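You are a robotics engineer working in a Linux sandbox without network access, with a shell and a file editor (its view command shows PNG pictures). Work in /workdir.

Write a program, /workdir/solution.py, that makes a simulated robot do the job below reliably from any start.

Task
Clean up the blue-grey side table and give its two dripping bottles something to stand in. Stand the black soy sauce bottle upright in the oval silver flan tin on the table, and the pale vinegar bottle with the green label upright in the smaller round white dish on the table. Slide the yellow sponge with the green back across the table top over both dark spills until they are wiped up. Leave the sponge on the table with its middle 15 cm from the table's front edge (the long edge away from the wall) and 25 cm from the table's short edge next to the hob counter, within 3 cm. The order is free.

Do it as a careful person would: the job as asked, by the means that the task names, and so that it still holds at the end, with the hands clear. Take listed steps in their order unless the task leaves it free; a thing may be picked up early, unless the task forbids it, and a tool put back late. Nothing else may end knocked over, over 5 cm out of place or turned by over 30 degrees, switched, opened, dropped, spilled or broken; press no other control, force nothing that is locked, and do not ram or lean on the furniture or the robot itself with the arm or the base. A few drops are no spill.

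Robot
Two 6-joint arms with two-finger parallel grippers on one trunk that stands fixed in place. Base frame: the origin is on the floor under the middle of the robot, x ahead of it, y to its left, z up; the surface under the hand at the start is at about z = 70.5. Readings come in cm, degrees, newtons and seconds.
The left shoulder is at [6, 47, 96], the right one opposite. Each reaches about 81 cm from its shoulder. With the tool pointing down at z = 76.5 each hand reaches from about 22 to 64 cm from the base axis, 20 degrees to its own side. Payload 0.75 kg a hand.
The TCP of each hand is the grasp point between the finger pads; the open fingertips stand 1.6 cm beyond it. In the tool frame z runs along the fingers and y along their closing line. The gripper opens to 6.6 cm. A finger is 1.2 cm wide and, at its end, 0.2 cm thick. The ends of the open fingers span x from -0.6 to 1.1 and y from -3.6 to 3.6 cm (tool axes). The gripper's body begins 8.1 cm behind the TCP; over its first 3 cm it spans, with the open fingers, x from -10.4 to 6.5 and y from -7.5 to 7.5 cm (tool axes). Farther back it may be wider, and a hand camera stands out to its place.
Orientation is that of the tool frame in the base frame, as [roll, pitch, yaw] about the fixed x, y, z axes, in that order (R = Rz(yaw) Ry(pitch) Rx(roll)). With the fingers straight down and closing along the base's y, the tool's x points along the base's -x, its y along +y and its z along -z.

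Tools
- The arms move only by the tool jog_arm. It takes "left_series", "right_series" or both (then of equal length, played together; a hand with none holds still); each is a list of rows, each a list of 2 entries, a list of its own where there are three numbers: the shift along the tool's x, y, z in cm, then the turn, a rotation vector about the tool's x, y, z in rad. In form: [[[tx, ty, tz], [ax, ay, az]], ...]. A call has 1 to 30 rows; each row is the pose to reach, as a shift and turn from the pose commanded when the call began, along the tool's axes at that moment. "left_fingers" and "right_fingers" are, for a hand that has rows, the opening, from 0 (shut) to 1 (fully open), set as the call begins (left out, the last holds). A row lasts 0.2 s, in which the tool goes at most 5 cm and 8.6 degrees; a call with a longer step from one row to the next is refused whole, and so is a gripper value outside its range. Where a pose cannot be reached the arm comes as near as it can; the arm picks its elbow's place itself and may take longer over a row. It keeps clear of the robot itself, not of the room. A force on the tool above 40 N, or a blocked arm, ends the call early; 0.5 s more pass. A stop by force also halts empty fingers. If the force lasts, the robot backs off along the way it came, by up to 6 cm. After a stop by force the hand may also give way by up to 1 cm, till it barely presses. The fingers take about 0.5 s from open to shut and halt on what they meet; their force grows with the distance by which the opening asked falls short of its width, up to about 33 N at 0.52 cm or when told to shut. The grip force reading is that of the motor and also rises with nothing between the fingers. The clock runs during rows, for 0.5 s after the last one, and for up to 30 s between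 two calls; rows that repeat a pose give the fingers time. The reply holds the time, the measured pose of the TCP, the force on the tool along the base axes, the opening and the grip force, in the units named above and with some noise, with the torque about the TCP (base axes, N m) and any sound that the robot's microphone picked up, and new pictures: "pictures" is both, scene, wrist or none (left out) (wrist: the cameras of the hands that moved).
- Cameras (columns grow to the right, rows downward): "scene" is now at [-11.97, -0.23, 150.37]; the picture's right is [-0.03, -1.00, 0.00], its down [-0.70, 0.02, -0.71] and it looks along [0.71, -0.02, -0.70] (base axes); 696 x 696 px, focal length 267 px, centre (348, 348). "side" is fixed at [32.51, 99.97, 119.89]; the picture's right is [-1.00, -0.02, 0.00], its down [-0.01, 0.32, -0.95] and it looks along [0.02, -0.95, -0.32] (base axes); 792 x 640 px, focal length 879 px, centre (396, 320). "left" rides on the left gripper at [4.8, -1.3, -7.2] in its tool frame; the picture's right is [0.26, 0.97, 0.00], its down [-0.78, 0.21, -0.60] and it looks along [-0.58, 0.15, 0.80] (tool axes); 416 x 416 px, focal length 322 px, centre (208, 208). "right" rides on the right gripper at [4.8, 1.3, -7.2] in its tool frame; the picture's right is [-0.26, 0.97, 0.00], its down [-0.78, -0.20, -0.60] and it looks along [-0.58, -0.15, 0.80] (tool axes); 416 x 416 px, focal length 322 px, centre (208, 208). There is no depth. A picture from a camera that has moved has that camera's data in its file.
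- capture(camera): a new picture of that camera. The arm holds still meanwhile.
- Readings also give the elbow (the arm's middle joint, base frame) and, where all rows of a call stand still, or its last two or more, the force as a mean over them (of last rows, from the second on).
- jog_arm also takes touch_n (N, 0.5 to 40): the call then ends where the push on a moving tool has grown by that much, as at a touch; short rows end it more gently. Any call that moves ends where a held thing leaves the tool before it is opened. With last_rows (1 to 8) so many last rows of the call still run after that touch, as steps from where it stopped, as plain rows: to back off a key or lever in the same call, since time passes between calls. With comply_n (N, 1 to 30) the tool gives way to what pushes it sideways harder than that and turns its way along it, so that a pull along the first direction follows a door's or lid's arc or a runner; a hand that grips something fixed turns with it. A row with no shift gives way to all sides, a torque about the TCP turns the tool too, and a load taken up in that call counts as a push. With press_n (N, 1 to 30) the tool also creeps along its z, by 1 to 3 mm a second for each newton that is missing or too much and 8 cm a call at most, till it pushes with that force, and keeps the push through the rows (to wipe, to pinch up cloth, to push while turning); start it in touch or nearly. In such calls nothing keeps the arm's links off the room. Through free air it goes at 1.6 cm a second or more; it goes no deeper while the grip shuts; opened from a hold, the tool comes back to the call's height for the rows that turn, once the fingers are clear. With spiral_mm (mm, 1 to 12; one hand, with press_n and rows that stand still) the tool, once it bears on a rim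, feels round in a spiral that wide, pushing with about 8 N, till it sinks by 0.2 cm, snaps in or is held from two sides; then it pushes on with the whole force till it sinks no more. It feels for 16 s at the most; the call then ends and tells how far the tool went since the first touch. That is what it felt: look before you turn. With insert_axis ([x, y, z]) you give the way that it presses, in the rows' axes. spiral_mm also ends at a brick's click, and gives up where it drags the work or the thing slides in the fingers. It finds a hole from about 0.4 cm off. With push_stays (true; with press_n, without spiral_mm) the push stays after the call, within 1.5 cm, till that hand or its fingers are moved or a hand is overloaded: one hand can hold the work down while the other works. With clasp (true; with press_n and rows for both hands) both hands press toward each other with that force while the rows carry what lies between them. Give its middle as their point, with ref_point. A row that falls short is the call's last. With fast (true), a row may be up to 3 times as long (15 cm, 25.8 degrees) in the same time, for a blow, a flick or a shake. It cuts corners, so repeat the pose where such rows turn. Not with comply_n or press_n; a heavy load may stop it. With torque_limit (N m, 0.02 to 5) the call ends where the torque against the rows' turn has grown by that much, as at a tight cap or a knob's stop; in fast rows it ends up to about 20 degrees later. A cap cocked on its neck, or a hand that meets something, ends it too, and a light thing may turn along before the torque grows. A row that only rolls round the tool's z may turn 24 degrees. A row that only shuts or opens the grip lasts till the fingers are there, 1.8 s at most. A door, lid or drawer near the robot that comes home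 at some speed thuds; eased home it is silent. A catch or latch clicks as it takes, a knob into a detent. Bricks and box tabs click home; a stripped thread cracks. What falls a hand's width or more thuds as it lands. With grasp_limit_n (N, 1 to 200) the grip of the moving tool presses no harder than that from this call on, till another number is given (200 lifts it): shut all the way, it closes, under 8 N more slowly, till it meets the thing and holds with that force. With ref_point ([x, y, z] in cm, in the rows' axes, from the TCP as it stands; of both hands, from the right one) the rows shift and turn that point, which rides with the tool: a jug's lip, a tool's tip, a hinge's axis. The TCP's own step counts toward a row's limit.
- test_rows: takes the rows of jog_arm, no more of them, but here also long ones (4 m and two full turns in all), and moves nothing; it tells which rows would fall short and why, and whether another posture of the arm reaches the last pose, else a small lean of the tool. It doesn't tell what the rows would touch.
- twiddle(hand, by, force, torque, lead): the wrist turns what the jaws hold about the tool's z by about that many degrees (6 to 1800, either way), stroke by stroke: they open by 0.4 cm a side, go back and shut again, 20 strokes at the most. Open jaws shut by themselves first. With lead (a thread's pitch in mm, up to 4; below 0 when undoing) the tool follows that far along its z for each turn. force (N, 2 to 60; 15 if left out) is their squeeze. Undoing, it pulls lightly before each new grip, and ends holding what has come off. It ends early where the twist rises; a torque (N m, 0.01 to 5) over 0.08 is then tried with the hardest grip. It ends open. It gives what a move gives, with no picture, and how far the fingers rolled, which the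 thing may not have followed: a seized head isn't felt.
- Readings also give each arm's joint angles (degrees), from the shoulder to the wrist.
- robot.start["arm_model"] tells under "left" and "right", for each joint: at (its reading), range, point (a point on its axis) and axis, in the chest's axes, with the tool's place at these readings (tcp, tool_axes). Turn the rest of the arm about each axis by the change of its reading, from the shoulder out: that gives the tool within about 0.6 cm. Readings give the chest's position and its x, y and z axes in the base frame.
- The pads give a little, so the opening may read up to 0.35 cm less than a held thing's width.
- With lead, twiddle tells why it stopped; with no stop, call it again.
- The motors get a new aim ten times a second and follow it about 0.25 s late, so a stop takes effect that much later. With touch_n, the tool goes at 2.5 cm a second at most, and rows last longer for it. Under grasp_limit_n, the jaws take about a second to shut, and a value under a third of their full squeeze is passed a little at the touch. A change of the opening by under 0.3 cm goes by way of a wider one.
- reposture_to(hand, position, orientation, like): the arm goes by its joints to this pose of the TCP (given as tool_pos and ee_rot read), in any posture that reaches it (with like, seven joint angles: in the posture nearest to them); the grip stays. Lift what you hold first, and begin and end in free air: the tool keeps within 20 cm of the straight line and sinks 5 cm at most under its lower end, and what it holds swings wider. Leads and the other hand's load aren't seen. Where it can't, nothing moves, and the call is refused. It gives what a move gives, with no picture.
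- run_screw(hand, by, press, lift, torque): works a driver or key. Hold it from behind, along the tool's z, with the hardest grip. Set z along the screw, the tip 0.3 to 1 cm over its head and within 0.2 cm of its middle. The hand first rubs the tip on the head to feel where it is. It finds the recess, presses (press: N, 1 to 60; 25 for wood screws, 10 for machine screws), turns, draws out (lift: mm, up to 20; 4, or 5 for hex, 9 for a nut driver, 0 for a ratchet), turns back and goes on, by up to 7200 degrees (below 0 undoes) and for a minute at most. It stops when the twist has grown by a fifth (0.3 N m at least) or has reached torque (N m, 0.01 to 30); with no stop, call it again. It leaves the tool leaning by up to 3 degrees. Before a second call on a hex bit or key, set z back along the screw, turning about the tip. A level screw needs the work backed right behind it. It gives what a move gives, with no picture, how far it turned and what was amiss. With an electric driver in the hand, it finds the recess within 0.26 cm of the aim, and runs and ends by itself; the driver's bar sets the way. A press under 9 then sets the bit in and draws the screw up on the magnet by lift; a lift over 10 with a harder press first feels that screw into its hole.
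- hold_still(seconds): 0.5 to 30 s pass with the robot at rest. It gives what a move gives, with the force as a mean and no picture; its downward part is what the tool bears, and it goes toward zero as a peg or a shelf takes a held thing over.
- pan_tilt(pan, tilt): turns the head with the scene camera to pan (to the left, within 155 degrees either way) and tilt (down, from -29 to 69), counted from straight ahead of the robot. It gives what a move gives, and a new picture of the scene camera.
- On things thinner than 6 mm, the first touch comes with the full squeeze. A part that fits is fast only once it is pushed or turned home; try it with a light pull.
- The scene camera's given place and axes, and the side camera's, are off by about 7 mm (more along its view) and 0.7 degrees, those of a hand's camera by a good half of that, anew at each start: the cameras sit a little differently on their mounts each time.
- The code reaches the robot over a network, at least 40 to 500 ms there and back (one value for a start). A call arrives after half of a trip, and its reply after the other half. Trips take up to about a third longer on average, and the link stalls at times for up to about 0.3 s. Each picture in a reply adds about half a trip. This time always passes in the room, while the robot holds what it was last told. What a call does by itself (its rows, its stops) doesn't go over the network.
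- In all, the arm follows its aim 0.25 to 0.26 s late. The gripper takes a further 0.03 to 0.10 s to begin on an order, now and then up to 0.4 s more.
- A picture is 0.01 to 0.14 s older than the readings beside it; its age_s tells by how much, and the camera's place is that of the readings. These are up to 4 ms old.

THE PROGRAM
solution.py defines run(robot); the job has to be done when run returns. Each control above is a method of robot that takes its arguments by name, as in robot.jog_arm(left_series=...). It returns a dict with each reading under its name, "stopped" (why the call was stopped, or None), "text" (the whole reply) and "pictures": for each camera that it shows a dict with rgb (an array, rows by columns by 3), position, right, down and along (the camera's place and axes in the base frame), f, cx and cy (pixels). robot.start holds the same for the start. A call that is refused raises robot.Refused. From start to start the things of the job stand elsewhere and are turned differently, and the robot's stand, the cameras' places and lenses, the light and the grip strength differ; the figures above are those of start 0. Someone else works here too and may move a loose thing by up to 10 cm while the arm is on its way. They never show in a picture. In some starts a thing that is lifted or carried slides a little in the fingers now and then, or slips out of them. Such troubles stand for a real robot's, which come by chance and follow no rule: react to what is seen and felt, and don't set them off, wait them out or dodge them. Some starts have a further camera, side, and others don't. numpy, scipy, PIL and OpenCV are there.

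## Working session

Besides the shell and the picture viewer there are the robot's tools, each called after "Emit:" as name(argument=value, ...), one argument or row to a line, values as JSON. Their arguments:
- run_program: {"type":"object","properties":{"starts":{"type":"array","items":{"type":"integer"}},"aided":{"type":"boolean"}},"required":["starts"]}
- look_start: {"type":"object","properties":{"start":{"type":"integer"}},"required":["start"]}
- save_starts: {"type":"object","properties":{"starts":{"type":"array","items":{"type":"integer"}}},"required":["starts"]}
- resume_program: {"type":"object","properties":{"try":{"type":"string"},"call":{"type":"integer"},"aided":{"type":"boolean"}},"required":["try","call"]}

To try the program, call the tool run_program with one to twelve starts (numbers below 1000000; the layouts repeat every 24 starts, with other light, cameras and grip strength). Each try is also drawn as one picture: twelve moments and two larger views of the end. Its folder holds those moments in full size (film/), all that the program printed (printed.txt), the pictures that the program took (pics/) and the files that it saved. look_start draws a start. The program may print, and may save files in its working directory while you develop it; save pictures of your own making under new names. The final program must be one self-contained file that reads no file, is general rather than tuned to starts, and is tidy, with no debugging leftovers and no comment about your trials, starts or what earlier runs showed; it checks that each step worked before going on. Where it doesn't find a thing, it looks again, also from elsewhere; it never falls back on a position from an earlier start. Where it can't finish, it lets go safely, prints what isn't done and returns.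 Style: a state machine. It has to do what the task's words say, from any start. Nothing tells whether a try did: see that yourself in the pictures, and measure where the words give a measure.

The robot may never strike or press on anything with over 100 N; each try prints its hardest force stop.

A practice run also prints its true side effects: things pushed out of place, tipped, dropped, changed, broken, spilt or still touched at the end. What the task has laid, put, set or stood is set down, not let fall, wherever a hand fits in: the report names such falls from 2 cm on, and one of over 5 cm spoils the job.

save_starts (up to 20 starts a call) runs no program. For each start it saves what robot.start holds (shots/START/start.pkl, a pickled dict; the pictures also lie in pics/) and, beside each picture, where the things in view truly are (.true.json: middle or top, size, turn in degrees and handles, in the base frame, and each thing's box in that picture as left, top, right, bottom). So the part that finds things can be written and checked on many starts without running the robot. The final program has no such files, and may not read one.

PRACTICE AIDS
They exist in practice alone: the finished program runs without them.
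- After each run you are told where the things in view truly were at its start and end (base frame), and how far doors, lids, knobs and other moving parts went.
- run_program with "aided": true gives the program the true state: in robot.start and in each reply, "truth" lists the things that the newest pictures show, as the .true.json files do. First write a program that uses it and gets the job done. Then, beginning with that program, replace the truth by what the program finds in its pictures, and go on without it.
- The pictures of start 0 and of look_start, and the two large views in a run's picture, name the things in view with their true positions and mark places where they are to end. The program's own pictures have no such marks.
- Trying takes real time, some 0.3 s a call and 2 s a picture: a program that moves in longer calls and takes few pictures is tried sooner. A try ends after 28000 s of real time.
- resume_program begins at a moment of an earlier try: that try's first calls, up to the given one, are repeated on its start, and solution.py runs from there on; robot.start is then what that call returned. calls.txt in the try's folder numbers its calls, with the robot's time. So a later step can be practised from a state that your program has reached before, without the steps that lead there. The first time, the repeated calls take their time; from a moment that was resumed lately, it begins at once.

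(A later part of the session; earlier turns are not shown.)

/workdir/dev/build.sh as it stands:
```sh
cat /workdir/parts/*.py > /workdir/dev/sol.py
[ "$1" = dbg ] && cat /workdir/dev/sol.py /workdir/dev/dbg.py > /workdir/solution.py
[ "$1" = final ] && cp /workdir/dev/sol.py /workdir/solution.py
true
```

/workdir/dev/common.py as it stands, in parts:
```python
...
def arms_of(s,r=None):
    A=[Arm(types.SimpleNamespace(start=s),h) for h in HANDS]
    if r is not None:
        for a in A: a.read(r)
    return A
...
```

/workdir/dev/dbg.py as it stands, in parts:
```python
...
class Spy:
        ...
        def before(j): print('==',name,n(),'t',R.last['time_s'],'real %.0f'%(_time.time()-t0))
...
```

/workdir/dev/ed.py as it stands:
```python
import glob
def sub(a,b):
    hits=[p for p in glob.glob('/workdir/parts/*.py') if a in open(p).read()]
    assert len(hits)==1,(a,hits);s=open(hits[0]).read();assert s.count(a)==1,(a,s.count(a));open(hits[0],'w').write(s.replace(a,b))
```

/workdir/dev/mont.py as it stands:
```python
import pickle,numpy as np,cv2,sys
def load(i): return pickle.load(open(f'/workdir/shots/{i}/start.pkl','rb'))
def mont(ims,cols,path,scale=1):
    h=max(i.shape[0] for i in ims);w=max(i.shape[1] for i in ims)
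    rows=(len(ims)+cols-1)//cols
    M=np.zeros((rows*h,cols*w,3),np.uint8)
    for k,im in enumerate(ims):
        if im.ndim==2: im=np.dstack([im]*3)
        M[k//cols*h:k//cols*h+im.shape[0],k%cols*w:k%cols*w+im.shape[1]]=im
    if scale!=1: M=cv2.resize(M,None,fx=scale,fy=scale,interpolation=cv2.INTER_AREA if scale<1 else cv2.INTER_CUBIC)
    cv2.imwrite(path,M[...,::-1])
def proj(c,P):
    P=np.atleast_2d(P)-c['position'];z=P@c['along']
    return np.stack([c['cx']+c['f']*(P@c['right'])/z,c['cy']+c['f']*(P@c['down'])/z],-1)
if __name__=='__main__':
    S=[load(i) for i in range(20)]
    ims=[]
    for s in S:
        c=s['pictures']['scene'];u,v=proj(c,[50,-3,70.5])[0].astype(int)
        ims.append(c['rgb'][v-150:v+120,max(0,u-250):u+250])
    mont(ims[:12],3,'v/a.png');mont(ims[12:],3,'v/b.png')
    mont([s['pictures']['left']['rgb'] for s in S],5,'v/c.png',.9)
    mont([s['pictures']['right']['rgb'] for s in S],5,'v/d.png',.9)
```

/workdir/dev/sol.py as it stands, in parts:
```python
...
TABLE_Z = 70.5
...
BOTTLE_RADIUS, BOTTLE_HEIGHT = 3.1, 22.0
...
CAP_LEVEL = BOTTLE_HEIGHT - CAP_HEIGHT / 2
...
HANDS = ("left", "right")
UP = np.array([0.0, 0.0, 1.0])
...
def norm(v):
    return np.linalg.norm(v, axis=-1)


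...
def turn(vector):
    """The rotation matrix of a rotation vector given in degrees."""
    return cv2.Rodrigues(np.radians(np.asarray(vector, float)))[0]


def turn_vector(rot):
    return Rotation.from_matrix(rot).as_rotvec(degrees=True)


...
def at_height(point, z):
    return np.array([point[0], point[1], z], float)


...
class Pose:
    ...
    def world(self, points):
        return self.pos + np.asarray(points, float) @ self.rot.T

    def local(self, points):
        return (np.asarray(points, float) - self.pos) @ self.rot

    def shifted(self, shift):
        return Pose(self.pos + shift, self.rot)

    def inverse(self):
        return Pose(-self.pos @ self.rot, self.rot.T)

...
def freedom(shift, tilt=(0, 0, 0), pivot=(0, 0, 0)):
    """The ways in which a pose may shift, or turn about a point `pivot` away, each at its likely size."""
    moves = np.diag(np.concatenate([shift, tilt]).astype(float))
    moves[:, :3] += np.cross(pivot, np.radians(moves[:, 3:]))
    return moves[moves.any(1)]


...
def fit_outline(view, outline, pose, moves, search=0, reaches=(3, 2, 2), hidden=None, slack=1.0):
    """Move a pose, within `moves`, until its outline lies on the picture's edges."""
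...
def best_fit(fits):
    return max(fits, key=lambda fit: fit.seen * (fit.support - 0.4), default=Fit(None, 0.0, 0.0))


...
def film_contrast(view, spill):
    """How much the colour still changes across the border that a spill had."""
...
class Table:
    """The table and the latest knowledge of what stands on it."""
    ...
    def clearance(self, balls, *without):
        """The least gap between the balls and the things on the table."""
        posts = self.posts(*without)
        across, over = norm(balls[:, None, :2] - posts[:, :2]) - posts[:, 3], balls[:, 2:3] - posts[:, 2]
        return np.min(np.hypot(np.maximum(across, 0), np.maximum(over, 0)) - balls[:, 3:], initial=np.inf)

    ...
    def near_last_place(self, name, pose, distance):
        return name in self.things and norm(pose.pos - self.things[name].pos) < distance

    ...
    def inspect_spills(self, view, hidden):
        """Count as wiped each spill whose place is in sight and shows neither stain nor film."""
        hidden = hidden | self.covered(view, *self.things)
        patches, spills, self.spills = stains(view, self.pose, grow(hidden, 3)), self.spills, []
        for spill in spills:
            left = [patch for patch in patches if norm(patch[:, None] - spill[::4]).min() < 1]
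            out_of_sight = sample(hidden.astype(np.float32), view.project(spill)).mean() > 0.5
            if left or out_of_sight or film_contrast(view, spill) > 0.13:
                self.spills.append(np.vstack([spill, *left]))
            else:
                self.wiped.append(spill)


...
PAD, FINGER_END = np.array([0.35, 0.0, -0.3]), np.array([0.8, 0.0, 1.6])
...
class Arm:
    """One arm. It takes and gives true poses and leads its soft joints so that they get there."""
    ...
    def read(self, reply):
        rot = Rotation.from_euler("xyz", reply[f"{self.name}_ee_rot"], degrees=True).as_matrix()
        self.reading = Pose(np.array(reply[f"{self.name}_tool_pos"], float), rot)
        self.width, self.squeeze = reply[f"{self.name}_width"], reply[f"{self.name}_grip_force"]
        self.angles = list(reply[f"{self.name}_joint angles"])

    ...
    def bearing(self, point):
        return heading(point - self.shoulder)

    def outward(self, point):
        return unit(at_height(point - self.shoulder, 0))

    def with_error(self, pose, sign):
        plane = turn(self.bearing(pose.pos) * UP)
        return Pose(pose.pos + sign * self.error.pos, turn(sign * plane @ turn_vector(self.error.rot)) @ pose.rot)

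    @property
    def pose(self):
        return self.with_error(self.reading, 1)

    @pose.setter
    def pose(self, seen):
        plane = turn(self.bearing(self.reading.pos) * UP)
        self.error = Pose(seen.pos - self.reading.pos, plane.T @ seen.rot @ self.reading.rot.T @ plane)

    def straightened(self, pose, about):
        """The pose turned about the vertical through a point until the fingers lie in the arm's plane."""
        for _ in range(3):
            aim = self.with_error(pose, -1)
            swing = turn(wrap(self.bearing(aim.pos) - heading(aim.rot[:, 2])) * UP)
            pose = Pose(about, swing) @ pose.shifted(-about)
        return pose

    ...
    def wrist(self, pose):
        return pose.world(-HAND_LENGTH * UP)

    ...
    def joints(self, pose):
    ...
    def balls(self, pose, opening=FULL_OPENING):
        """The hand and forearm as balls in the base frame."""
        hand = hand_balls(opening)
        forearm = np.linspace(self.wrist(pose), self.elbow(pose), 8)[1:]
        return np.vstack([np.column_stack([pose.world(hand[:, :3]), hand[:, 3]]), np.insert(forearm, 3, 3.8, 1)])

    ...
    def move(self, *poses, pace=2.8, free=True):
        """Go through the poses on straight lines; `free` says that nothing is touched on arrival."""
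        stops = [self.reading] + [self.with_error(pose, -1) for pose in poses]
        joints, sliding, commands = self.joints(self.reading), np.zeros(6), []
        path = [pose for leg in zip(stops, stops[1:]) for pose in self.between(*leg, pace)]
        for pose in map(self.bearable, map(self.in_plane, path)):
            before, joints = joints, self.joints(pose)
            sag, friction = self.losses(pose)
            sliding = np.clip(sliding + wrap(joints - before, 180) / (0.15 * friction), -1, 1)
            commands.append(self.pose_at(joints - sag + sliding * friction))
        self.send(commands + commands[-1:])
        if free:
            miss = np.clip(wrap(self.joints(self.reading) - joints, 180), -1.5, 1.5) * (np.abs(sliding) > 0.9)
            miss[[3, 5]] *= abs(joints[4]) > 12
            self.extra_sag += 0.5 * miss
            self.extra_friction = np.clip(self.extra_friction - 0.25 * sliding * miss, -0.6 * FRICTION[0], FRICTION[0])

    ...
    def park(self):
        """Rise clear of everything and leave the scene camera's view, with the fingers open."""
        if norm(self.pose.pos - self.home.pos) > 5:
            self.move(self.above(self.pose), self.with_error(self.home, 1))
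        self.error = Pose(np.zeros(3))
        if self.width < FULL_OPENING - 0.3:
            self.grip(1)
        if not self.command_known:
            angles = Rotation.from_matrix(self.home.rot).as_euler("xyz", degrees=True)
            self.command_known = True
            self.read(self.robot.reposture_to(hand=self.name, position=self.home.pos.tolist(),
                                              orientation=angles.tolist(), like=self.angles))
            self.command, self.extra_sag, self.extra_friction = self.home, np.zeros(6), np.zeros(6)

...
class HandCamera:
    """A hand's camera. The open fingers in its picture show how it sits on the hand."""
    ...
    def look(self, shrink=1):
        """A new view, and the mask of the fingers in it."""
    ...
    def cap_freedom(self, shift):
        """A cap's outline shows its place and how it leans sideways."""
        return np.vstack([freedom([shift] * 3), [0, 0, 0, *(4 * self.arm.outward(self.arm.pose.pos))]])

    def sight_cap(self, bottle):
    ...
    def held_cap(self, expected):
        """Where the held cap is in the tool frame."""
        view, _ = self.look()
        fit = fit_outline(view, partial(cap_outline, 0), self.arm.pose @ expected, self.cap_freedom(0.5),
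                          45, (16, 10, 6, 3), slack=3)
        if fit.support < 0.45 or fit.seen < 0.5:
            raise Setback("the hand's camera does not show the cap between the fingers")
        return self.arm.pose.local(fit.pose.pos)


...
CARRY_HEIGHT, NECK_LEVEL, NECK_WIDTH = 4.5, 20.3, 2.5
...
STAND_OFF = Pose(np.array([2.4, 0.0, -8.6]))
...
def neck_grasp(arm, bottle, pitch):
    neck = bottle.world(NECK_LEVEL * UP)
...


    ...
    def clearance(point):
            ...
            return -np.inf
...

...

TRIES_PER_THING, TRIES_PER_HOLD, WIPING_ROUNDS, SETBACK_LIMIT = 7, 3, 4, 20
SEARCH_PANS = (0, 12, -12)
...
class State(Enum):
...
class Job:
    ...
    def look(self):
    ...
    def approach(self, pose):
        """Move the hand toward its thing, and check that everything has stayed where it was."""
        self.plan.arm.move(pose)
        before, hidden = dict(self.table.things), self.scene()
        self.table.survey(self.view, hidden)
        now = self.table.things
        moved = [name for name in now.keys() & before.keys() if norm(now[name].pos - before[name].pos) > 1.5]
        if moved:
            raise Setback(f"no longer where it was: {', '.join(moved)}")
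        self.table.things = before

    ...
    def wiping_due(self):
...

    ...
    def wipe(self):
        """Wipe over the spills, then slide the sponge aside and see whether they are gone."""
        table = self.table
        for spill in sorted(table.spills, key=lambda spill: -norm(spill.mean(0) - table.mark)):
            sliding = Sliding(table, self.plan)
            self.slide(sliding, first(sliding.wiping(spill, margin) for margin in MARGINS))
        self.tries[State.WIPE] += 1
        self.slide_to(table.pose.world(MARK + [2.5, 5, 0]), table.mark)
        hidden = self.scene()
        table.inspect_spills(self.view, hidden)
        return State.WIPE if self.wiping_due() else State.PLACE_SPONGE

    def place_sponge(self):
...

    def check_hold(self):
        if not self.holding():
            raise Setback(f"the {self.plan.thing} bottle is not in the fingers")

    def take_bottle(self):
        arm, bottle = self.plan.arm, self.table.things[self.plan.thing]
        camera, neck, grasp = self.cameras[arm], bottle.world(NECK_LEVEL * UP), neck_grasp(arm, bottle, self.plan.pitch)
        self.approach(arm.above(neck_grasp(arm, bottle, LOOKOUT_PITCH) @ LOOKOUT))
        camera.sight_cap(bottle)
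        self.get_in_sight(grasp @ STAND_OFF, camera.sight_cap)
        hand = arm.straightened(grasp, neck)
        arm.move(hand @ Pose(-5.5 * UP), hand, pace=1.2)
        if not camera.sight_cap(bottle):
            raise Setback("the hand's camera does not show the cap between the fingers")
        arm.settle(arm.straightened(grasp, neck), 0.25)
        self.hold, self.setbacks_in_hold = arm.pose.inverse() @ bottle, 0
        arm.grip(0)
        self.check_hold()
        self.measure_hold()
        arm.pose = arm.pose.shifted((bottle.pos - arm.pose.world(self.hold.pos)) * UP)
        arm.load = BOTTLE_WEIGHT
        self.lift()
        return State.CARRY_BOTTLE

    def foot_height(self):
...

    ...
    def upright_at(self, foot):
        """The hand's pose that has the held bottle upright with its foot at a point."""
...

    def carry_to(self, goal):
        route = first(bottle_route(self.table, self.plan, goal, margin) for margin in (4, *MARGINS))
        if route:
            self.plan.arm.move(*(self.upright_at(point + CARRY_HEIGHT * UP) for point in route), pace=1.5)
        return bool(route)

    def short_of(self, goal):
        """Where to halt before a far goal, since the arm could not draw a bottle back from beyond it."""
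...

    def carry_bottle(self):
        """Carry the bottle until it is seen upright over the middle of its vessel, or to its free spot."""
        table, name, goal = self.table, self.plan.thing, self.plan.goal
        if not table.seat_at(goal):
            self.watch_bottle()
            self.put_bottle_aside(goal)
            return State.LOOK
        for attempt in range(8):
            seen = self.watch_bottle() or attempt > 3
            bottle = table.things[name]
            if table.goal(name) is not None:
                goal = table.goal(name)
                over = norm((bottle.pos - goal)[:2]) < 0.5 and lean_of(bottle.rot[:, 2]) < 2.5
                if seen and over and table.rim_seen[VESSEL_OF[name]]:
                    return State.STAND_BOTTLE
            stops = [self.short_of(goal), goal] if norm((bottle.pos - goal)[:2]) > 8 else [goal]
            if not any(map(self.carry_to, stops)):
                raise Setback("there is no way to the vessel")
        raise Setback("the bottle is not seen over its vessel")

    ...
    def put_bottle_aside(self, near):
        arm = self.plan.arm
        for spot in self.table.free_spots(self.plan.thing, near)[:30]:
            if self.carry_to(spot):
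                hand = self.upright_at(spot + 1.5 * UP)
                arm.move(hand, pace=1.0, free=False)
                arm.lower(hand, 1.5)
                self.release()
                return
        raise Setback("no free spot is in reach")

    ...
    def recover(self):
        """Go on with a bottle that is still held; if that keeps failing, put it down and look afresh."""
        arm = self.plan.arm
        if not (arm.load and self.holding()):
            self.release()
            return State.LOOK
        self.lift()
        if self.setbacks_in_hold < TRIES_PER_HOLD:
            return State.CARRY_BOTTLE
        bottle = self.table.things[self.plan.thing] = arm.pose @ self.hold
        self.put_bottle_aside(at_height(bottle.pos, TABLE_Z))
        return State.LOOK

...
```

```bash
cd /workdir/dev && cat > t38.py <<'E'
from common import *
import re
rowsA=[]
for d in sorted(glob.glob('/workdir/runs/00[9]*')+glob.glob('/workdir/runs/01*')):
    L=pickle.load(open(d+'/log.pkl','rb'));N=[x for x in pickle.load(open(d+'/notes.pkl','rb')) if x[0]=='survey'];txt=open(d+'/printed.txt').read()
    A={a.name:a for a in arms_of(L[0][2])};done=set()
    for m in re.finditer(r'== choose (\d+).*\n +plan (soy|vinegar) (\w+) (\d+)',txt):
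        p0,n,h,pitch=int(m[1]),m[2],m[3],int(m[4]);seg=txt[m.end():].split('grip 0')[0].split('== look')[0];a=A[h]
        E=[(int(i),np.array(p.split(),float),np.array(r.split(),float)) for i,p,r in re.findall(r' (\d+) fit [^\n]*\n +error \[([^\]]*)\] \[([^\]]*)\]',seg)]
        if n in done or len(E)<3: continue
        done.add(n);x=[x for x in N if x[1]<=p0][-1];tb=Table(Pose(*x[3]));tb.things={k:Pose(*p) for k,p in x[4].items()}
        g=neck_grasp(a,tb.things[n],pitch);cl=min(tb.clearance(a.balls(p),n) for p in(g,g@STAND_OFF))
        R=turn(a.bearing(g.pos)*UP);loc=[e[1]@R for e in E];B=[]
        for i,_,_ in E:
            a.read([y[2] for y in L[:i] if 'left_width' in y[2]][-1]);B.append(a.joints(a.reading)[4])
        s=np.sin(np.radians(B));rowsA.append((E[0][2][0]*(s[0]-s[-2]),(loc[-2]-loc[0])[1],E[-1][2][0]*(s[0]-s[-2])))
        print(d[-11:],n[:3],h[0],pitch,'clear %.1f'%cl,'roll',np.array([e[2][0] for e in E]),'bend',np.round(B),'look',loc[0].round(1),'d1',(loc[-2]-loc[0]).round(1),'d2',(loc[-1]-loc[-2]).round(1))
r=np.array(rowsA);k=r[:,0]@r[:,1]/(r[:,0]@r[:,0]);print(k,r[:,1].std(),(r[:,1]-k*r[:,0]).std(),np.abs(r[:,1]-k*r[:,0]).max())
E
python t38.py
```

```text
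009_start28 soy l 48 clear 11.3 roll [-1.4 -2.3 -2.6] bend [53. 21. 21.] look [ 0.8 -0.1  0.3] d1 [-0.2  1.4  0.3] d2 [-0.1 -0.1 -0. ]
009_start28 vin r 40 clear 19.6 roll [0.5 1.6 1.8] bend [47. -0. -9.] look [ 1.1 -0.2  0.4] d1 [-0.4 -0.9  0.5] d2 [-0.3  0.5 -0.3]
009_start30 soy l 25 clear 21.4 roll [-1.4 -2.8 -3.3] bend [ 50. -27. -22.] look [ 1.1  1.3 -0.7] d1 [0.5 0.9 0.2] d2 [ 0.  -0.4  0.4]
009_start30 vin r 48 clear 24.3 roll [-0.5 -0.8 -0.6] bend [53. 24.  3.] look [ 1.3 -1.8 -0.1] d1 [-0.  -0.   0.2] d2 [-0.1 -0.1  0.1]
009_start31 soy r 48 clear 4.5 roll [-0.7 -1.5 -2.9] bend [49. 19.  5.] look [ 0.9  0.6 -0.4] d1 [0.  0.1 0.3] d2 [-0.3 -0.1  0.2]
009_start31 vin r 48 clear 16.7 roll [-0.9 -2.1 -2.6] bend [58. 33.  6.] look [ 0.8  0.9 -0.3] d1 [-0.   0.1  0.3] d2 [-0.1 -0.2  0.1]
009_start39 soy r 40 clear 16.0 roll [2.5 5.1 5.4] bend [47.  0. -3.] look [-0.2  0.3  0.1] d1 [-0.1 -1.4  0.4] d2 [-0.1  0.7  0. ]
009_start39 vin r 48 clear 21.2 roll [2.  3.2 4.3] bend [50. 17.  3.] look [-0.5 -0.1  0.1] d1 [-0.3 -0.9  0.3] d2 [-0.1  0.4 -0.1]
009_start41 soy l 10 clear 8.0 roll [ 0.3  0.3 -1.4] bend [ 53. -51. -40.] look [ 0.6  2.1 -0.9] d1 [ 0.8 -0.4  0.5] d2 [-0.3 -0.   0.2]
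009_start41 vin r 48 clear 16.8 roll [-0.2 -0.4 -1.1] bend [51. 23.  5.] look [ 1.1 -0.9 -0.6] d1 [ 0.4 -0.1  0.1] d2 [ 0.  -0.   0.3]
009_start42 soy l 40 clear 5.6 roll [1.  3.  3.6] bend [48.  4.  1.] look [-0.5  0.2 -1.3] d1 [ 0.2 -0.7  0.3] d2 [0.2 0.1 0.4]
009_start42 vin r 48 clear 19.9 roll [1.  2.5 2.4] bend [48. 17.  5.] look [ 0.4  0.3 -0.2] d1 [ 0.1 -0.4  0.2] d2 [-0.2  0.4  0.1]
009_start43 soy r 40 clear 8.6 roll [0.8 1.  1.3] bend [47.  3. -5.] look [-0.  -1.6 -1. ] d1 [0.4 0.2 0.2] d2 [ 0.2 -0.6  0.4]
009_start43 vin r 48 clear 17.2 roll [0.8 1.3 1.5] bend [49. 21.  7.] look [ 0.7 -1.2 -1. ] d1 [ 0.4 -0.2  0.1] d2 [0.1 0.3 0.4]
009_start51 soy l 25 clear 12.6 roll [0.6 1.4 0.8] bend [ 54. -22. -16.] look [ 0.3  1.2 -0.1] d1 [-0.1 -0.2  0.5] d2 [-0.1  0.   0.1]
009_start51 vin r 48 clear 19.2 roll [0.8 2.  2. ] bend [48. 15.  5.] look [2.  0.  0.2] d1 [ 0.2 -0.3  0.1] d2 [-0.3  0.3  0.1]
009_start56 soy l 25 clear 20.2 roll [0.3 0.9 1.2] bend [ 48. -29. -25.] look [-0.1 -0.  -0.8] d1 [ 0.5 -0.4  0.2] d2 [0.1 0.1 0.4]
009_start56 vin r 48 clear 15.4 roll [-3.  -6.4 -6.7] bend [47. 15. 10.] look [-0.   0.5  0.1] d1 [0.1 2.  0.2] d2 [-0.4 -0.5 -0. ]
009_start57 soy l 10 clear 18.0 roll [-1.5 -3.2 -2.5] bend [ 51. -54. -42.] look [-0.6  0.9 -0.2] d1 [-0.1  1.2  0.9] d2 [-0.3 -0.4 -0. ]
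009_start57 vin r 48 clear 19.4 roll [-1.6 -2.7 -3.2] bend [47. 15.  5.] look [1.7 2.1 0.5] d1 [-0.3  0.9  0.2] d2 [-0.5 -0.2 -0.1]
009_start60 soy r 18 clear 13.4 roll [2.7 2.7 4.5 5.6] bend [ 47. -49. -52. -41.] look [ 0.2 -0.1  0.2] d1 [ 0.2 -5.2  0.6] d2 [-0.5  1.4 -0. ]
009_start60 vin r 48 clear 18.1 roll [2.9 5.6 6.5] bend [48. 17.  6.] look [ 1.  -0.  -0.1] d1 [ 0.1 -2.1  0.2] d2 [-0.5  0.3  0.1]
009_start62 soy r 18 clear 5.0 roll [-0.5 -2.1 -1.7] bend [ 47. -48. -42.] look [ 1.6 -0.9 -0.3] d1 [ 0.6 -0.4  0.4] d2 [-0.3  0.   0. ]
009_start62 vin r 48 clear 21.8 roll [-0.6 -1.2 -1.5] bend [50. 21.  4.] look [ 1.7 -0.2 -0.3] d1 [ 0.1 -0.   0.2] d2 [-0.1 -0.2  0. ]
010_start27 soy l 25 clear 12.4 roll [0.8 1.7 1.6] bend [ 54. -22. -15.] look [ 0.7 -1.  -0. ] d1 [-0.  -0.1  0.5] d2 [-0.2  0.   0. ]
010_start27 vin r 48 clear 18.7 roll [0.7 1.6 1.9] bend [48. 16.  5.] look [-0.3  0.3  0. ] d1 [ 0.2 -0.3  0.1] d2 [-0.2  0.1  0.1]
010_start32 soy l 18 clear 20.5 roll [1.  2.5 2.9] bend [ 47. -44. -38.] look [-0.3  1.6 -0.9] d1 [ 0.5 -0.4  0.4] d2 [0.1 0.1 0.4]
010_start32 vin r 48 clear 15.6 roll [-2.9 -6.3 -7.6] bend [48. 15. 10.] look [2.4 0.3 0.2] d1 [0.1 2.2 0.2] d2 [-0.6 -0.4 -0. ]
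010_start41 soy l 10 clear 8.0 roll [ 0.5  0.4 -0.7] bend [ 53. -51. -40.] look [ 0.6  2.  -0.9] d1 [ 0.8 -0.4  0.5] d2 [-0.2 -0.   0.2]
010_start41 vin r 48 clear 16.8 roll [-0.2 -0.8 -1.7] bend [51. 22.  5.] look [ 1.2 -0.9 -0.6] d1 [ 0.3 -0.1  0.2] d2 [ 0.1 -0.   0.3]
010_start48 soy r 18 clear 5.5 roll [-1.9 -3.7 -4.6] bend [ 48. -54. -49.] look [ 1.5  0.6 -0.1] d1 [0.1 2.3 0.5] d2 [-0.3 -0.6 -0. ]
010_start48 vin r 40 clear 15.0 roll [-1.8 -3.9 -4.6] bend [47.  1. -7.] look [ 1.2  0.6 -0.1] d1 [-0.2  1.2  0.3] d2 [ 0.1 -0.2 -0.1]
010_start49 soy r 10 clear 7.7 roll [-0.3 -0.1  0.7] bend [ 49. -67. -54.] look [2.9 0.5 0.5] d1 [-1.5  1.7  1.4] d2 [-0.3 -0.3 -0.6]
010_start49 vin r 48 clear 19.8 roll [-0.7 -1.1 -1. ] bend [49. 16.  2.] look [2.4 0.2 0.7] d1 [-0.4  0.8  0.4] d2 [-0.5 -0.1 -0.4]
010_start53 soy r 48 clear 18.8 roll [0.8 2.5 3.1] bend [47. 15.  7.] look [-0.5  0.6  0.2] d1 [-0.  -0.6  0.2] d2 [-0.4  0.3  0.1]
010_start53 vin r 48 clear 21.0 roll [0.7 1.7 2. ] bend [54. 22.  3.] look [-0.6 -0.7  0.1] d1 [-0.2 -0.5  0.3] d2 [-0.2  0.2 -0. ]
010_start58 soy l 10 clear 13.2 roll [-1.7 -2.3 -4.6] bend [ 53. -53. -41.] look [ 1.4  0.9 -0.2] d1 [-0.3  1.8  0.8] d2 [-0.2 -0.5 -0. ]
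010_start58 vin r 48 clear 23.2 roll [0.6 1.6 1.6] bend [55. 28.  2.] look [ 1.6 -0.5  0.7] d1 [-0.2 -0.4  0.3] d2 [-0.4 -0.6 -0.4]
010_start59 soy r 40 clear 4.1 roll [0.9 1.7 1.8] bend [47.  3. -0.] look [-0.5 -0.9 -0.7] d1 [ 0.4 -0.5  0.1] d2 [-0.1  0.3  0.2]
010_start59 vin r 40 clear 15.0 roll [0.9 1.6 1.7] bend [47.  2. -2.] look [-0.4 -1.  -0.7] d1 [ 0.1 -0.5  0.2] d2 [0.1 0.1 0.1]
010_start64 soy r 25 clear 3.7 roll [1.1 0.3 2.1] bend [ 49. -29. -26.] look [ 2.1 -0.8  0.2] d1 [-0.2 -1.8  0.6] d2 [-0.2  0.5  0. ]
010_start64 vin r 10 clear 18.6 roll [1.1 0.4 1.1] bend [ 48. -79. -64.] look [ 2.2 -0.5  0.1] d1 [-0.5 -2.4  0.8] d2 [-0.2  0.7 -0.1]
010_start65 soy l 10 clear 7.8 roll [ 0.4 -0.  -1.3] bend [ 55. -52. -40.] look [ 1.9  1.1 -0.7] d1 [ 0.7 -0.4  0.4] d2 [-0.2  0.   0.2]
010_start65 vin r 48 clear 16.7 roll [-0.7 -1.6 -1.8] bend [51. 22.  4.] look [ 0.1 -1.9 -0.7] d1 [ 0.4 -0.1  0.3] d2 [ 0.1 -0.1  0.2]
010_start81 soy r 18 clear 9.0 roll [-1.  -2.5 -2.8] bend [ 51. -42. -32.] look [0.7 2.1 0.5] d1 [-0.6  1.7  0.9] d2 [-0.3 -0.4 -0.3]
010_start81 vin r 48 clear 19.4 roll [-1.7 -3.2 -2.9] bend [48. 15.  6.] look [-0.2  1.5  0.5] d1 [-0.3  0.8  0.2] d2 [-0.4 -0.2 -0.2]
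010_start84 soy r 10 clear 13.0 roll [2.8 2.8 4.1 7.4] bend [ 47. -69. -70. -55.] look [ 1.6 -0.9  0.2] d1 [ 0.1 -5.5  0.5] d2 [-0.5  1.4  0.1]
010_start84 vin r 48 clear 18.2 roll [2.9 5.9 6.7] bend [48. 17.  6.] look [ 1.9 -0.1 -0.1] d1 [ 0.3 -2.1  0.1] d2 [-0.6  0.3  0.2]
-1.0138884746089014 1.5106844758408795 0.5568908807671186 1.2339734397959907
```

```bash
cd /workdir/dev && rm -rf parts_v2 && cp -r ../parts parts_v2 && grep -n "with_error\|\.error" ../parts/*.py | cut -c1-190 && cat > /tmp/e.py <<'E'
import sys;sys.path.insert(0,'/workdir/dev')
from ed import sub
sub('''    def with_error(self, pose, sign):
        plane = turn(self.bearing(pose.pos) * UP)
        return Pose(pose.pos + sign * self.error.pos, turn(sign * plane @ turn_vector(self.error.rot)) @ pose.rot)

    @property
    def pose(self):
        return self.with_error(self.reading, 1)

    @pose.setter
    def pose(self, seen):
        plane = turn(self.bearing(self.reading.pos) * UP)
        self.error = Pose(seen.pos - self.reading.pos, plane.T @ seen.rot @ self.reading.rot.T @ plane)
''','''    def forearm(self, pose):
        """The forearm's frame at the wrist, with z along it."""
        waist, lift, fold = self.joints(pose)[:3]
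        return Pose(self.wrist(pose), turn(waist * UP) @ turn([0, lift + fold, 0]))

    def turned_at_wrist(self, pose, rot):
        forearm = self.forearm(pose)
        return Pose(forearm.pos, forearm.rot @ rot) @ forearm.inverse() @ pose

    def true_pose(self, reading):
        """The error of a reading is a turn of the hand on the forearm, and a shift."""
        return self.turned_at_wrist(reading, self.error.rot).shifted(self.error.pos)

    def reading_at(self, pose):
        return self.turned_at_wrist(pose.shifted(-self.error.pos), self.error.rot.T)

    @property
    def pose(self):
        return self.true_pose(self.reading)

    @pose.setter
    def pose(self, seen):
        forearm = self.forearm(self.reading)
        self.error = Pose(self.wrist(seen) - forearm.pos, forearm.rot.T @ seen.rot @ self.reading.rot.T @ forearm.rot)
''')
sub('aim = self.with_error(pose, -1)','aim = self.reading_at(pose)')
sub('stops = [self.reading] + [self.with_error(pose, -1) for pose in poses]','stops = [self.reading, *map(self.reading_at, poses)]')
sub('self.with_error(self.home, 1)','self.true_pose(self.home)')
sub('''        """A cap's outline shows its place and how it leans sideways."""
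        return np.vstack([freedom([shift] * 3), [0, 0, 0, *(4 * self.arm.outward(self.arm.pose.pos))]])''','''        """A cap's outline shows its place and, by its lean, how far forearm and hand are rolled."""
        rolls = [8 * self.arm.forearm(self.arm.reading).rot[:, 2], 4 * self.arm.pose.rot[:, 2]]
        return np.vstack([freedom([shift] * 3), np.pad(rolls, ((0, 0), (3, 0)))])''')
E
python /tmp/e.py; sh build.sh; cat > t39.py <<'E'
"""replay the cap sightings; how far each one moves the hand's estimate"""
from common import *
import sol,re
D=[]
for d in sorted(glob.glob('/workdir/runs/00[9]*')+glob.glob('/workdir/runs/010*')):
    L=pickle.load(open(d+'/log.pkl','rb'));N=[x for x in pickle.load(open(d+'/notes.pkl','rb')) if x[0]=='survey'];txt=open(d+'/printed.txt').read()
    R=types.SimpleNamespace(start=L[0][2]);C={h:HandCamera(R,Arm(R,h)) for h in HANDS};done=set()
    for m in re.finditer(r'== choose (\d+).*\n +plan (soy|vinegar) (\w+) (\d+)',txt):
        p0,n,h,pitch=int(m[1]),m[2],m[3],int(m[4]);seg=txt[m.end():].split('grip 0')[0].split('== look')[0];c=C[h];a=c.arm
        E=[int(i) for i in re.findall(r' (\d+) fit [^\n]*\n +error ',seg)]
        if n in done or len(E)<3: continue
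        done.add(n);b=Pose(*[x for x in N if x[1]<=p0][-1][4][n]);a.error=Pose(np.zeros(3));o=[];rl=[]
        for i in E:
            a.read([y[2] for y in L[:i] if 'left_width' in y[2]][-1]);R.capture=lambda camera:L[i][2];p=a.pose;cap=b.world(CAP_LEVEL*UP);ok=c.sight_cap(b)
            o.append((a.pose.world(p.local(cap))-cap)@turn(a.bearing(p.pos)*UP));rl.append(turn_vector(a.error.rot)[[2,0]].round(1).tolist())
        D.append((o[1][1],o[-1][1]))
        if len(sys.argv)>1 and (pitch<30 or abs(o[1][1])>.7): print(d[-11:],n[:3],h[0],pitch,np.array(o)[:,1].round(1),rl)
D=np.array(D);print('rms',np.sqrt((D**2).mean(0)),'max',np.abs(D).max(0))
E
python t39.py v
```

```text
../parts/40_arm.py:42:        self.error = Pose(np.zeros(3))
../parts/40_arm.py:73:    def with_error(self, pose, sign):
../parts/40_arm.py:75:        return Pose(pose.pos + sign * self.error.pos, turn(sign * plane @ turn_vector(self.error.rot)) @ pose.rot)
../parts/40_arm.py:79:        return self.with_error(self.reading, 1)
../parts/40_arm.py:84:        self.error = Pose(seen.pos - self.reading.pos, plane.T @ seen.rot @ self.reading.rot.T @ plane)
../parts/40_arm.py:89:            aim = self.with_error(pose, -1)
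../parts/40_arm.py:132:        x, _, z, radius = self.balls(pose.shifted(-self.error.pos)).T
../parts/40_arm.py:190:        stops = [self.reading] + [self.with_error(pose, -1) for pose in poses]
../parts/40_arm.py:226:            self.move(self.above(self.pose), self.with_error(self.home, 1))
../parts/40_arm.py:227:        self.error = Pose(np.zeros(3))
../parts/50_hand.py:73:        self.arm.error = Pose(self.arm.error.pos)
009_start30 soy l 25 [ 1.  -0.7  0.3] [[-2.6, -0.3], [-4.8, -0.0], [-5.6, -0.0]]
009_start41 soy l 10 [ 2.1  0.  -0.2] [[0.6, 0.0], [0.8, 0.1], [-1.9, 0.4]]
009_start51 soy l 25 [ 1.3  0.5 -0.3] [[1.1, 0.1], [2.2, 0.0], [1.1, 0.1]]
009_start56 soy l 25 [ 0.1 -0.1 -0.2] [[0.6, 0.1], [1.6, -0.1], [2.1, -0.0]]
009_start57 soy l 10 [ 0.6 -0.7  0.7] [[-2.5, -0.2], [-6.0, 0.8], [-6.6, 0.4]]
009_start60 soy r 18 [ 0.3  0.3 -1.1 -0.5] [[6.0, 0.5], [6.0, 0.5], [10.2, -0.9], [11.3, -0.8]]
009_start62 soy r 18 [-0.8 -0.9  0.6] [[-0.9, -0.1], [-3.6, 0.8], [-2.3, 0.6]]
010_start27 soy l 25 [-0.9  0.7 -0.4] [[1.4, 0.1], [2.6, -0.0], [2.3, 0.0]]
010_start32 soy l 18 [ 1.9  0.8 -0.6] [[1.9, 0.2], [4.6, -0.5], [4.6, -0.4]]
010_start41 soy l 10 [ 2.1  0.3 -0.2] [[0.9, 0.1], [1.0, 0.2], [-1.0, 0.3]]
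010_start48 soy r 18 [ 0.3 -0.2  0.7] [[-3.6, -0.3], [-8.0, 1.3], [-15.2, -1.3]]
010_start49 soy r 10 [0.5 1.2 0. ] [[-0.6, -0.0], [-1.2, -0.1], [0.4, -0.7]]
010_start58 soy l 10 [ 0.5 -0.6  0.4] [[-3.1, -0.3], [-5.0, 0.2], [-8.6, 0.4]]
010_start64 soy r 25 [-0.6 -0.6  0.3] [[1.9, 0.1], [0.8, 0.3], [3.7, 0.0]]
010_start64 vin r 10 [-0.3 -0.6 -1. ] [[2.2, 0.2], [9.2, -0.2], [8.5, 0.9]]
010_start65 soy l 10 [ 1.2  0.2 -0. ] [[0.8, 0.1], [0.1, 0.3], [-1.6, 0.5]]
010_start81 soy r 18 [1.9 0.3 0.3] [[-2.0, -0.2], [-4.4, 0.4], [-4.1, 0.3]]
010_start84 soy r 10 [-0.4  0.5 -0.9 -0.5] [[6.3, 0.5], [6.3, 0.5], [10.3, -1.9], [14.9, -2.6]]
rms [0.42 0.36] max [1.18 1.01]
```

```bash
cd /workdir/dev && cat > t40.py <<'E'
import sys
src=open('t39.py').read().replace("D=[]\n","""D=[]
P=eval(sys.argv[1]);del sys.argv[1]
def cf(self,shift):
    a,b=P[0 if not o else 2 if len(o)==len(E)-1 else 1]
    rolls = [a * self.arm.forearm(self.arm.reading).rot[:, 2], b * self.arm.pose.rot[:, 2]]
    return np.vstack([freedom([shift] * 3), np.pad(rolls, ((0, 0), (3, 0)))])
HandCamera.cap_freedom=cf
""",1)
exec(src);print(P)
E
for p in "[(8,4),(3,3),(2,3)]" "[(8,4),(3,3),(3,3)]" "[(8,4),(4,4),(4,4)]" "[(10,4),(2,4),(2,4)]" "[(6,4),(6,4),(6,4)]" "[(8,4),(8,4),(1,4)]"; do (python t40.py "$p" | tr '\n' ' '; echo) & done; wait; python t40.py "[(9,4),(3,4),(3,4)]" v
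```

```text
rms [0.5  0.26] max [1.17 0.74] [(10, 4), (2, 4), (2, 4)] 
rms [0.42 0.36] max [1.18 1.  ] [(8, 4), (8, 4), (1, 4)] 
rms [0.43 0.26] max [1.2  0.75] [(8, 4), (3, 3), (3, 3)] 
rms [0.42 0.27] max [1.2  0.75] [(8, 4), (4, 4), (4, 4)] 
rms [0.42 0.29] max [1.29 0.76] [(6, 4), (6, 4), (6, 4)] 
rms [0.43 0.26] max [1.2  0.75] [(8, 4), (3, 3), (2, 3)] 
009_start30 soy l 25 [ 1.  -0.8  0.2] [[-2.7, -0.2], [-4.3, 0.3], [-4.8, 0.4]]
009_start41 soy l 10 [ 2.1  0.1 -0.1] [[0.7, 0.0], [0.7, 0.0], [-1.0, 1.0]]
009_start43 soy r 40 [-1.5  0.7 -0.7] [[1.5, 0.1], [1.6, 0.1], [2.0, 0.1]]
009_start51 soy l 25 [ 1.3  0.5 -0.3] [[1.1, 0.1], [1.9, -0.1], [1.1, 0.0]]
009_start56 soy l 25 [ 0.1 -0.1 -0.1] [[0.6, 0.1], [1.3, -0.2], [1.7, -0.3]]
009_start57 soy l 10 [ 0.6 -0.8  0.4] [[-2.7, -0.2], [-4.3, 1.3], [-4.6, 1.4]]
009_start60 soy r 18 [ 0.3  0.6 -1.1 -0.2] [[6.4, 0.4], [6.4, 0.4], [8.4, -1.5], [9.1, -1.8]]
009_start62 soy r 18 [-0.8 -0.9  0.4] [[-0.9, -0.1], [-2.4, 1.2], [-1.8, 0.8]]
010_start27 soy l 25 [-0.9  0.7 -0.3] [[1.5, 0.1], [2.4, -0.2], [2.2, -0.1]]
010_start32 soy l 18 [ 1.9  0.8 -0.4] [[2.0, 0.1], [3.5, -0.9], [3.7, -1.0]]
010_start41 soy l 10 [ 2.1  0.3 -0.2] [[1.0, 0.1], [0.9, 0.2], [-0.1, 0.8]]
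010_start48 soy r 18 [ 0.3 -0.3  0.3] [[-3.7, -0.3], [-5.7, 1.8], [-7.1, 2.7]]
010_start49 soy r 10 [ 0.5  1.2 -0.1] [[-0.7, -0.0], [-0.6, -0.1], [0.1, -0.8]]
010_start58 soy l 10 [ 0.5 -0.7  0.2] [[-3.3, -0.3], [-4.1, 0.5], [-6.0, 1.5]]
010_start64 soy r 25 [-0.6 -0.5  0.3] [[2.0, 0.1], [1.2, 0.4], [3.2, -0.2]]
010_start64 vin r 10 [-0.3 -0.5  0.3] [[2.3, 0.1], [2.3, -0.0], [2.8, -0.6]]
010_start65 soy l 10 [ 1.2  0.2 -0.1] [[0.8, 0.0], [0.5, 0.3], [-0.8, 1.0]]
010_start81 soy r 18 [1.9 0.2 0.2] [[-2.1, -0.2], [-3.6, 0.8], [-3.6, 0.7]]
010_start84 soy r 10 [-0.4  0.8 -0.9 -0.1] [[6.7, 0.4], [6.7, 0.4], [8.1, -2.2], [10.2, -4.2]]
rms [0.46 0.26] max [1.16 0.75]
[(9, 4), (3, 4), (3, 4)]
```

```bash
cd /workdir/dev && cat > /tmp/e.py <<'E'
import sys;sys.path.insert(0,'/workdir/dev')
from ed import sub
sub("rolls = [8 * self","rolls = [6.5 * self")
sub('''        """Where the held cap is in the tool frame."""
        view, _ = self.look()
        fit = fit_outline(view, partial(cap_outline, 0), self.arm.pose @ expected, self.cap_freedom(0.5),
                          45, (16, 10, 6, 3), slack=3)
''','''        """Where the held cap is in the tool frame: as expected, or slid down from there."""
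        view, _ = self.look()
        guesses = [self.arm.pose @ expected @ Pose(-slide * UP) for slide in (0, 1.2, 2.4, 3.6)]
        fit = best_fit(fit_outline(view, partial(cap_outline, 0), pose, self.cap_freedom(0.5), 45, (16, 10, 6, 3), slack=3)
                       for pose in guesses)
''')
sub('''        if not camera.sight_cap(bottle):
            raise''','''        if not camera.sight_cap(bottle) or norm(arm.pose.pos - hand.pos) > 2.5:
            raise''')
sub('''        now = self.table.things
        moved = [name for name in now.keys() & before.keys() if norm(now[name].pos - before[name].pos) > 1.5]
''','''        target, others = self.plan.thing, self.table.things.keys() & before.keys()
        allowed = {**dict.fromkeys(others, 3.0), target: 1.5}
        moved = [name for name in allowed if not self.table.near_last_place(name, before[name], allowed[name])]
''')
sub("film_contrast(view, spill) > 0.13","film_contrast(view, spill) > 0.1")
sub("TRIES_PER_THING, TRIES_PER_HOLD, WIPING_ROUNDS, SETBACK_LIMIT = 7, 3, 4, 20","TRIES_PER_THING, TRIES_PER_HOLD, SETBACK_LIMIT = 7, 3, 20\nWIPING_ROUNDS, ROUNDS_PER_PRESS = 6, 3")
sub('''        table.inspect_spills(self.view, hidden)
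        return State.WIPE if self.wiping_due() else State.PLACE_SPONGE
''','''        table.inspect_spills(self.view, hidden)
        return State.WIPE if self.wiping_due() and self.tries[State.WIPE] % ROUNDS_PER_PRESS else State.PLACE_SPONGE
''')
sub('''            stops = [self.short_of(goal), goal] if norm((bottle.pos - goal)[:2]) > 8 else [goal]
            if not any(map(self.carry_to, stops)):
''','''            far = norm((bottle.pos - goal)[:2]) > 8
            if far and self.hanging_by_cap():
                self.put_bottle_aside(bottle.pos)
                return State.LOOK
            if not any(map(self.carry_to, [self.short_of(goal), goal] if far else [goal])):
''')
sub('''    def check_hold(self):''','''    def hanging_by_cap(self):
        """Whether the bottle has slid down so far that it is better taken anew."""
        return self.hold.local(PAD)[2] > BOTTLE_HEIGHT

    def check_hold(self):''')
sub('''        if route:
            self.plan.arm.move(*(self.upright_at(point + CARRY_HEIGHT * UP) for point in route), pace=1.5)
        return bool(route)
''','''        if not route:
            return False
        if self.foot_height() < CARRY_HEIGHT - 0.8:
            self.lift()
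        self.plan.arm.move(*(self.upright_at(point + CARRY_HEIGHT * UP) for point in route), pace=1.5)
        return True
''')
sub('''    def carry_to(self, goal):
''','''    def carry_to(self, goal):
        """Carry the bottle over a place on the table; tell whether there was a way."""
''')
sub('''            if self.carry_to(spot):
                hand = self.upright_at(spot + 1.5 * UP)
''','''            if norm((spot - arm.pose.world(self.hold.pos))[:2]) < 1 or self.carry_to(spot):
                hand = self.upright_at(spot + 1.5 * UP)
''')
sub("self.put_bottle_aside(at_height(bottle.pos, TABLE_Z))","self.put_bottle_aside(bottle.pos)")
E
python /tmp/e.py; sh build.sh dbg; python mock.py | grep -v "^The job is done" | cut -c1-60 | paste - - ; python mock.py jit | grep -B2 -A1 -E "Not done|DROP|Error"; python t32.py 010_start81 x v | tr ';' '\n' | grep -E " (so|vi) (\[|SET)"
```

```text
0 () sim 136 calls 47 room 2.9 reach 53.1 cpu 1.3 {'sponge':	1 () sim 133 calls 46 room 2.9 reach 55.2 cpu 1.3 {'soy': 1,
2 () sim 133 calls 46 room 2.8 reach 55.7 cpu 1.3 {'soy': 1,	3 () sim 137 calls 47 room 2.9 reach 55.2 cpu 1.4 {'soy': 1,
4 () sim 134 calls 46 room 2.8 reach 55.2 cpu 1.3 {'sponge':	5 () sim 131 calls 45 room 2.8 reach 55.7 cpu 1.3 {'soy': 1,
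6 () sim 134 calls 46 room 2.7 reach 53.6 cpu 1.3 {'soy': 1,	7 () sim 128 calls 45 room 2.7 reach 55.2 cpu 1.2 {'soy': 1,
8 () sim 136 calls 46 room 2.2 reach 57.3 cpu 1.3 {'soy': 1,	9 () sim 135 calls 46 room 2.8 reach 55.2 cpu 1.3 {'soy': 1,
10 () sim 137 calls 46 room 2.9 reach 55.2 cpu 1.3 {'soy': 1	11 () sim 138 calls 48 room 2.2 reach 55.2 cpu 2.2 {'sponge'
12 () sim 137 calls 46 room 2.9 reach 55.2 cpu 1.3 {'soy': 1	13 () sim 131 calls 45 room 2.6 reach 55.2 cpu 1.2 {'soy': 1
14 () sim 132 calls 46 room 2.9 reach 55.2 cpu 1.2 {'soy': 1	15 () sim 135 calls 46 room 2.8 reach 55.2 cpu 1.3 {'soy': 1
16 () sim 139 calls 47 room 1.8 reach 55.2 cpu 1.4 {'soy': 1	17 () sim 133 calls 46 room 2.9 reach 55.2 cpu 1.3 {'soy': 1
18 () sim 134 calls 46 room 2.8 reach 55.2 cpu 1.3 {'soy': 1	19 () sim 133 calls 46 room 2.3 reach 53.7 cpu 1.3 {'soy': 1
 16 so [-0.4 0.1 -0.9] 1.00 0.98
 18 so [-0.4 0.1 -0.9] 1.00 0.98
 21 so [-0.3 0.1 -0.9] 1.00 0.95
 24 so [-0.3 0.1 -0.9] 1.00 0.95
 33 so [-0.4 0.1 -0.9] 1.00 0.93
 79 vi [-0.4 -0. -1.1] 1.00 0.97
 81 vi [1.5 0. 1. ] 1.00 1.00
 83 vi [1.5 0. 1. ] 1.00 1.00
 85 vi [1.5 0. 1. ] 1.00 1.00
```

Emit:
run_program(
  starts=[108,80,63,72,50,52,54,55,61,86,66,67],
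)

```text
start 108: the program ran to its end; ended at 175 s after 110 calls; force stops 0; side effects: none; picture: runs/011_start108/film.png
truly, at the start (base frame, cm): soy sauce bottle middle [36.3, -9.1, 81.5], turned -158.0 degrees; flan mould middle [67.7, -16.1, 72.3], turned 139.0 degrees; cane vinegar bottle middle [45.4, -34.1, 81.5], turned 139.0 degrees; dipping dish middle [58.5, -34.8, 71.7], turned 125.0 degrees; sponge middle [63.1, 10.9, 72.1]; side table top top [63.0, -10.0, 70.5], turned 180.0 degrees; fish sauce bottle middle [70.0, -40.0, 80.0], turned 180.0 degrees
truly, at the end (base frame, cm): soy sauce bottle middle [67.7, -15.9, 81.9], turned -180.0 degrees; flan mould middle [67.7, -16.1, 72.3], turned 139.0 degrees; cane vinegar bottle middle [58.7, -34.5, 82.5], turned 136.0 degrees; dipping dish middle [58.6, -34.6, 71.7], turned 126.0 degrees; sponge middle [48.5, 20.9, 72.1]; side table top top [63.0, -10.0, 70.5], turned 180.0 degrees
                                                                                                                                                                                                                                                                                                                                                                                                                                                                                                                                                                                                                                                                                                                                                                                                                                                                                                                                                                                                                                                                                                                                                                                                                                                                                                                                                                                                                                                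                                                                                                                                                                                                                                                                                                                                                                                                                                                                                                                                                                                                                                                                                                                                                                                                                                                                                                                                                                                                                                                                                                                                    
real 719 cpu 9

start 80: the program ran to its end; ended at 184 s after 94 calls; force stops 0; side effects: none; picture: runs/011_start80/film.png
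truly, at the start (base frame, cm): soy sauce bottle middle [31.6, 2.6, 81.5], turned -107.0 degrees; flan mould middle [64.4, 10.5, 72.3], turned 127.0 degrees; cane vinegar bottle middle [45.2, -18.6, 81.5], turned -146.0 degrees; dipping dish middle [47.3, -6.1, 71.7], turned 13.0 degrees; sponge middle [55.7, 26.5, 72.1]; side table top top [58.0, 5.0, 70.5], turned 180.0 degrees; fish sauce bottle middle [65.0, -25.0, 80.0], turned 180.0 degrees
truly, at the end (base frame, cm): soy sauce bottle middle [64.2, 10.3, 81.9], turned -79.0 degrees; flan mould middle [64.3, 10.4, 72.3], turned 128.0 degrees; cane vinegar bottle middle [47.5, -6.2, 82.5], turned -139.0 degrees; dipping dish middle [47.4, -6.2, 71.7], turned 14.0 degrees; sponge middle [42.2, 35.5, 72.1]; side table top top [58.0, 5.0, 70.5], turned 180.0 degrees
                                                                                                                                                                                                                                                                                                                                                                                                                                                                                                                                                                                                                                                                                                                                                                                                                                                                                                                                                                                                                                                                                                                                                                                                                                                                                                                                                                                                                                                                                                                                                                                                                     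                                                                                                                                                                                                                                                                                                                                                                                                                                                                                                                                                                                                                                                                                                                                                                                                                                                                                                                                                               
real 779 cpu 7

start 63: the program ran to its end; ended at 159 s after 97 calls; force stops 0; side effects: none; picture: runs/011_start63/film.png
truly, at the start (base frame, cm): soy sauce bottle middle [35.8, -6.7, 81.5], turned 33.0 degrees; flan mould middle [56.1, -6.0, 72.3], turned 175.0 degrees; cane vinegar bottle middle [44.4, -35.1, 81.5], turned -81.0 degrees; dipping dish middle [62.5, -25.1, 71.7], turned 43.0 degrees; sponge middle [59.3, 6.7, 72.1]; side table top top [63.0, -5.0, 70.5], turned 180.0 degrees; fish sauce bottle middle [70.0, -35.0, 80.0], turned 180.0 degrees
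truly, at the end (base frame, cm): soy sauce bottle middle [56.1, -5.5, 81.9], turned 21.0 degrees; flan mould middle [56.1, -5.7, 72.3], turned 175.0 degrees; cane vinegar bottle middle [62.4, -24.9, 82.5], turned -77.0 degrees; dipping dish middle [62.3, -24.9, 71.7], turned 42.0 degrees; sponge middle [47.0, 24.1, 72.1]; side table top top [63.0, -5.0, 70.5], turned 180.0 degrees
                                                                                                                                                                                                                                                                                                                                                                                                                                                                                                                                                                                                                                                                                                                                                                                                                                                                                                                                                                                                                                                                                                                                                                                                                                                                                                                                                                                                                                                                                                                                                                                                                                                                                                                                                                                                                                                                                                                                                                                                                                                                                             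                                                                                                                                                                                                                                                                                                                                                                                                                                                                                       
real 669 cpu 8

start 72: the program ran to its end; ended at 150 s after 100 calls; force stops 0; side effects: none; picture: runs/011_start72/film.png
truly, at the start (base frame, cm): soy sauce bottle middle [38.0, -19.4, 81.5], turned -164.0 degrees; flan mould middle [56.5, -2.3, 72.3], turned 110.0 degrees; cane vinegar bottle middle [45.9, -30.9, 81.5], turned -67.0 degrees; dipping dish middle [63.0, -18.5, 71.7], turned 88.0 degrees; sponge middle [47.5, 22.4, 72.1]; side table top top [58.0, -5.0, 70.5], turned -180.0 degrees; fish sauce bottle middle [65.0, -35.0, 80.0], turned -180.0 degrees
truly, at the end (base frame, cm): soy sauce bottle middle [56.8, -2.5, 81.9], turned -164.0 degrees; flan mould middle [56.5, -2.3, 72.3], turned 110.0 degrees; cane vinegar bottle middle [62.8, -18.7, 82.5], turned -64.0 degrees; dipping dish middle [62.8, -18.6, 71.7], turned 89.0 degrees; sponge middle [42.2, 25.0, 72.1]; side table top top [58.0, -5.0, 70.5], turned -180.0 degrees
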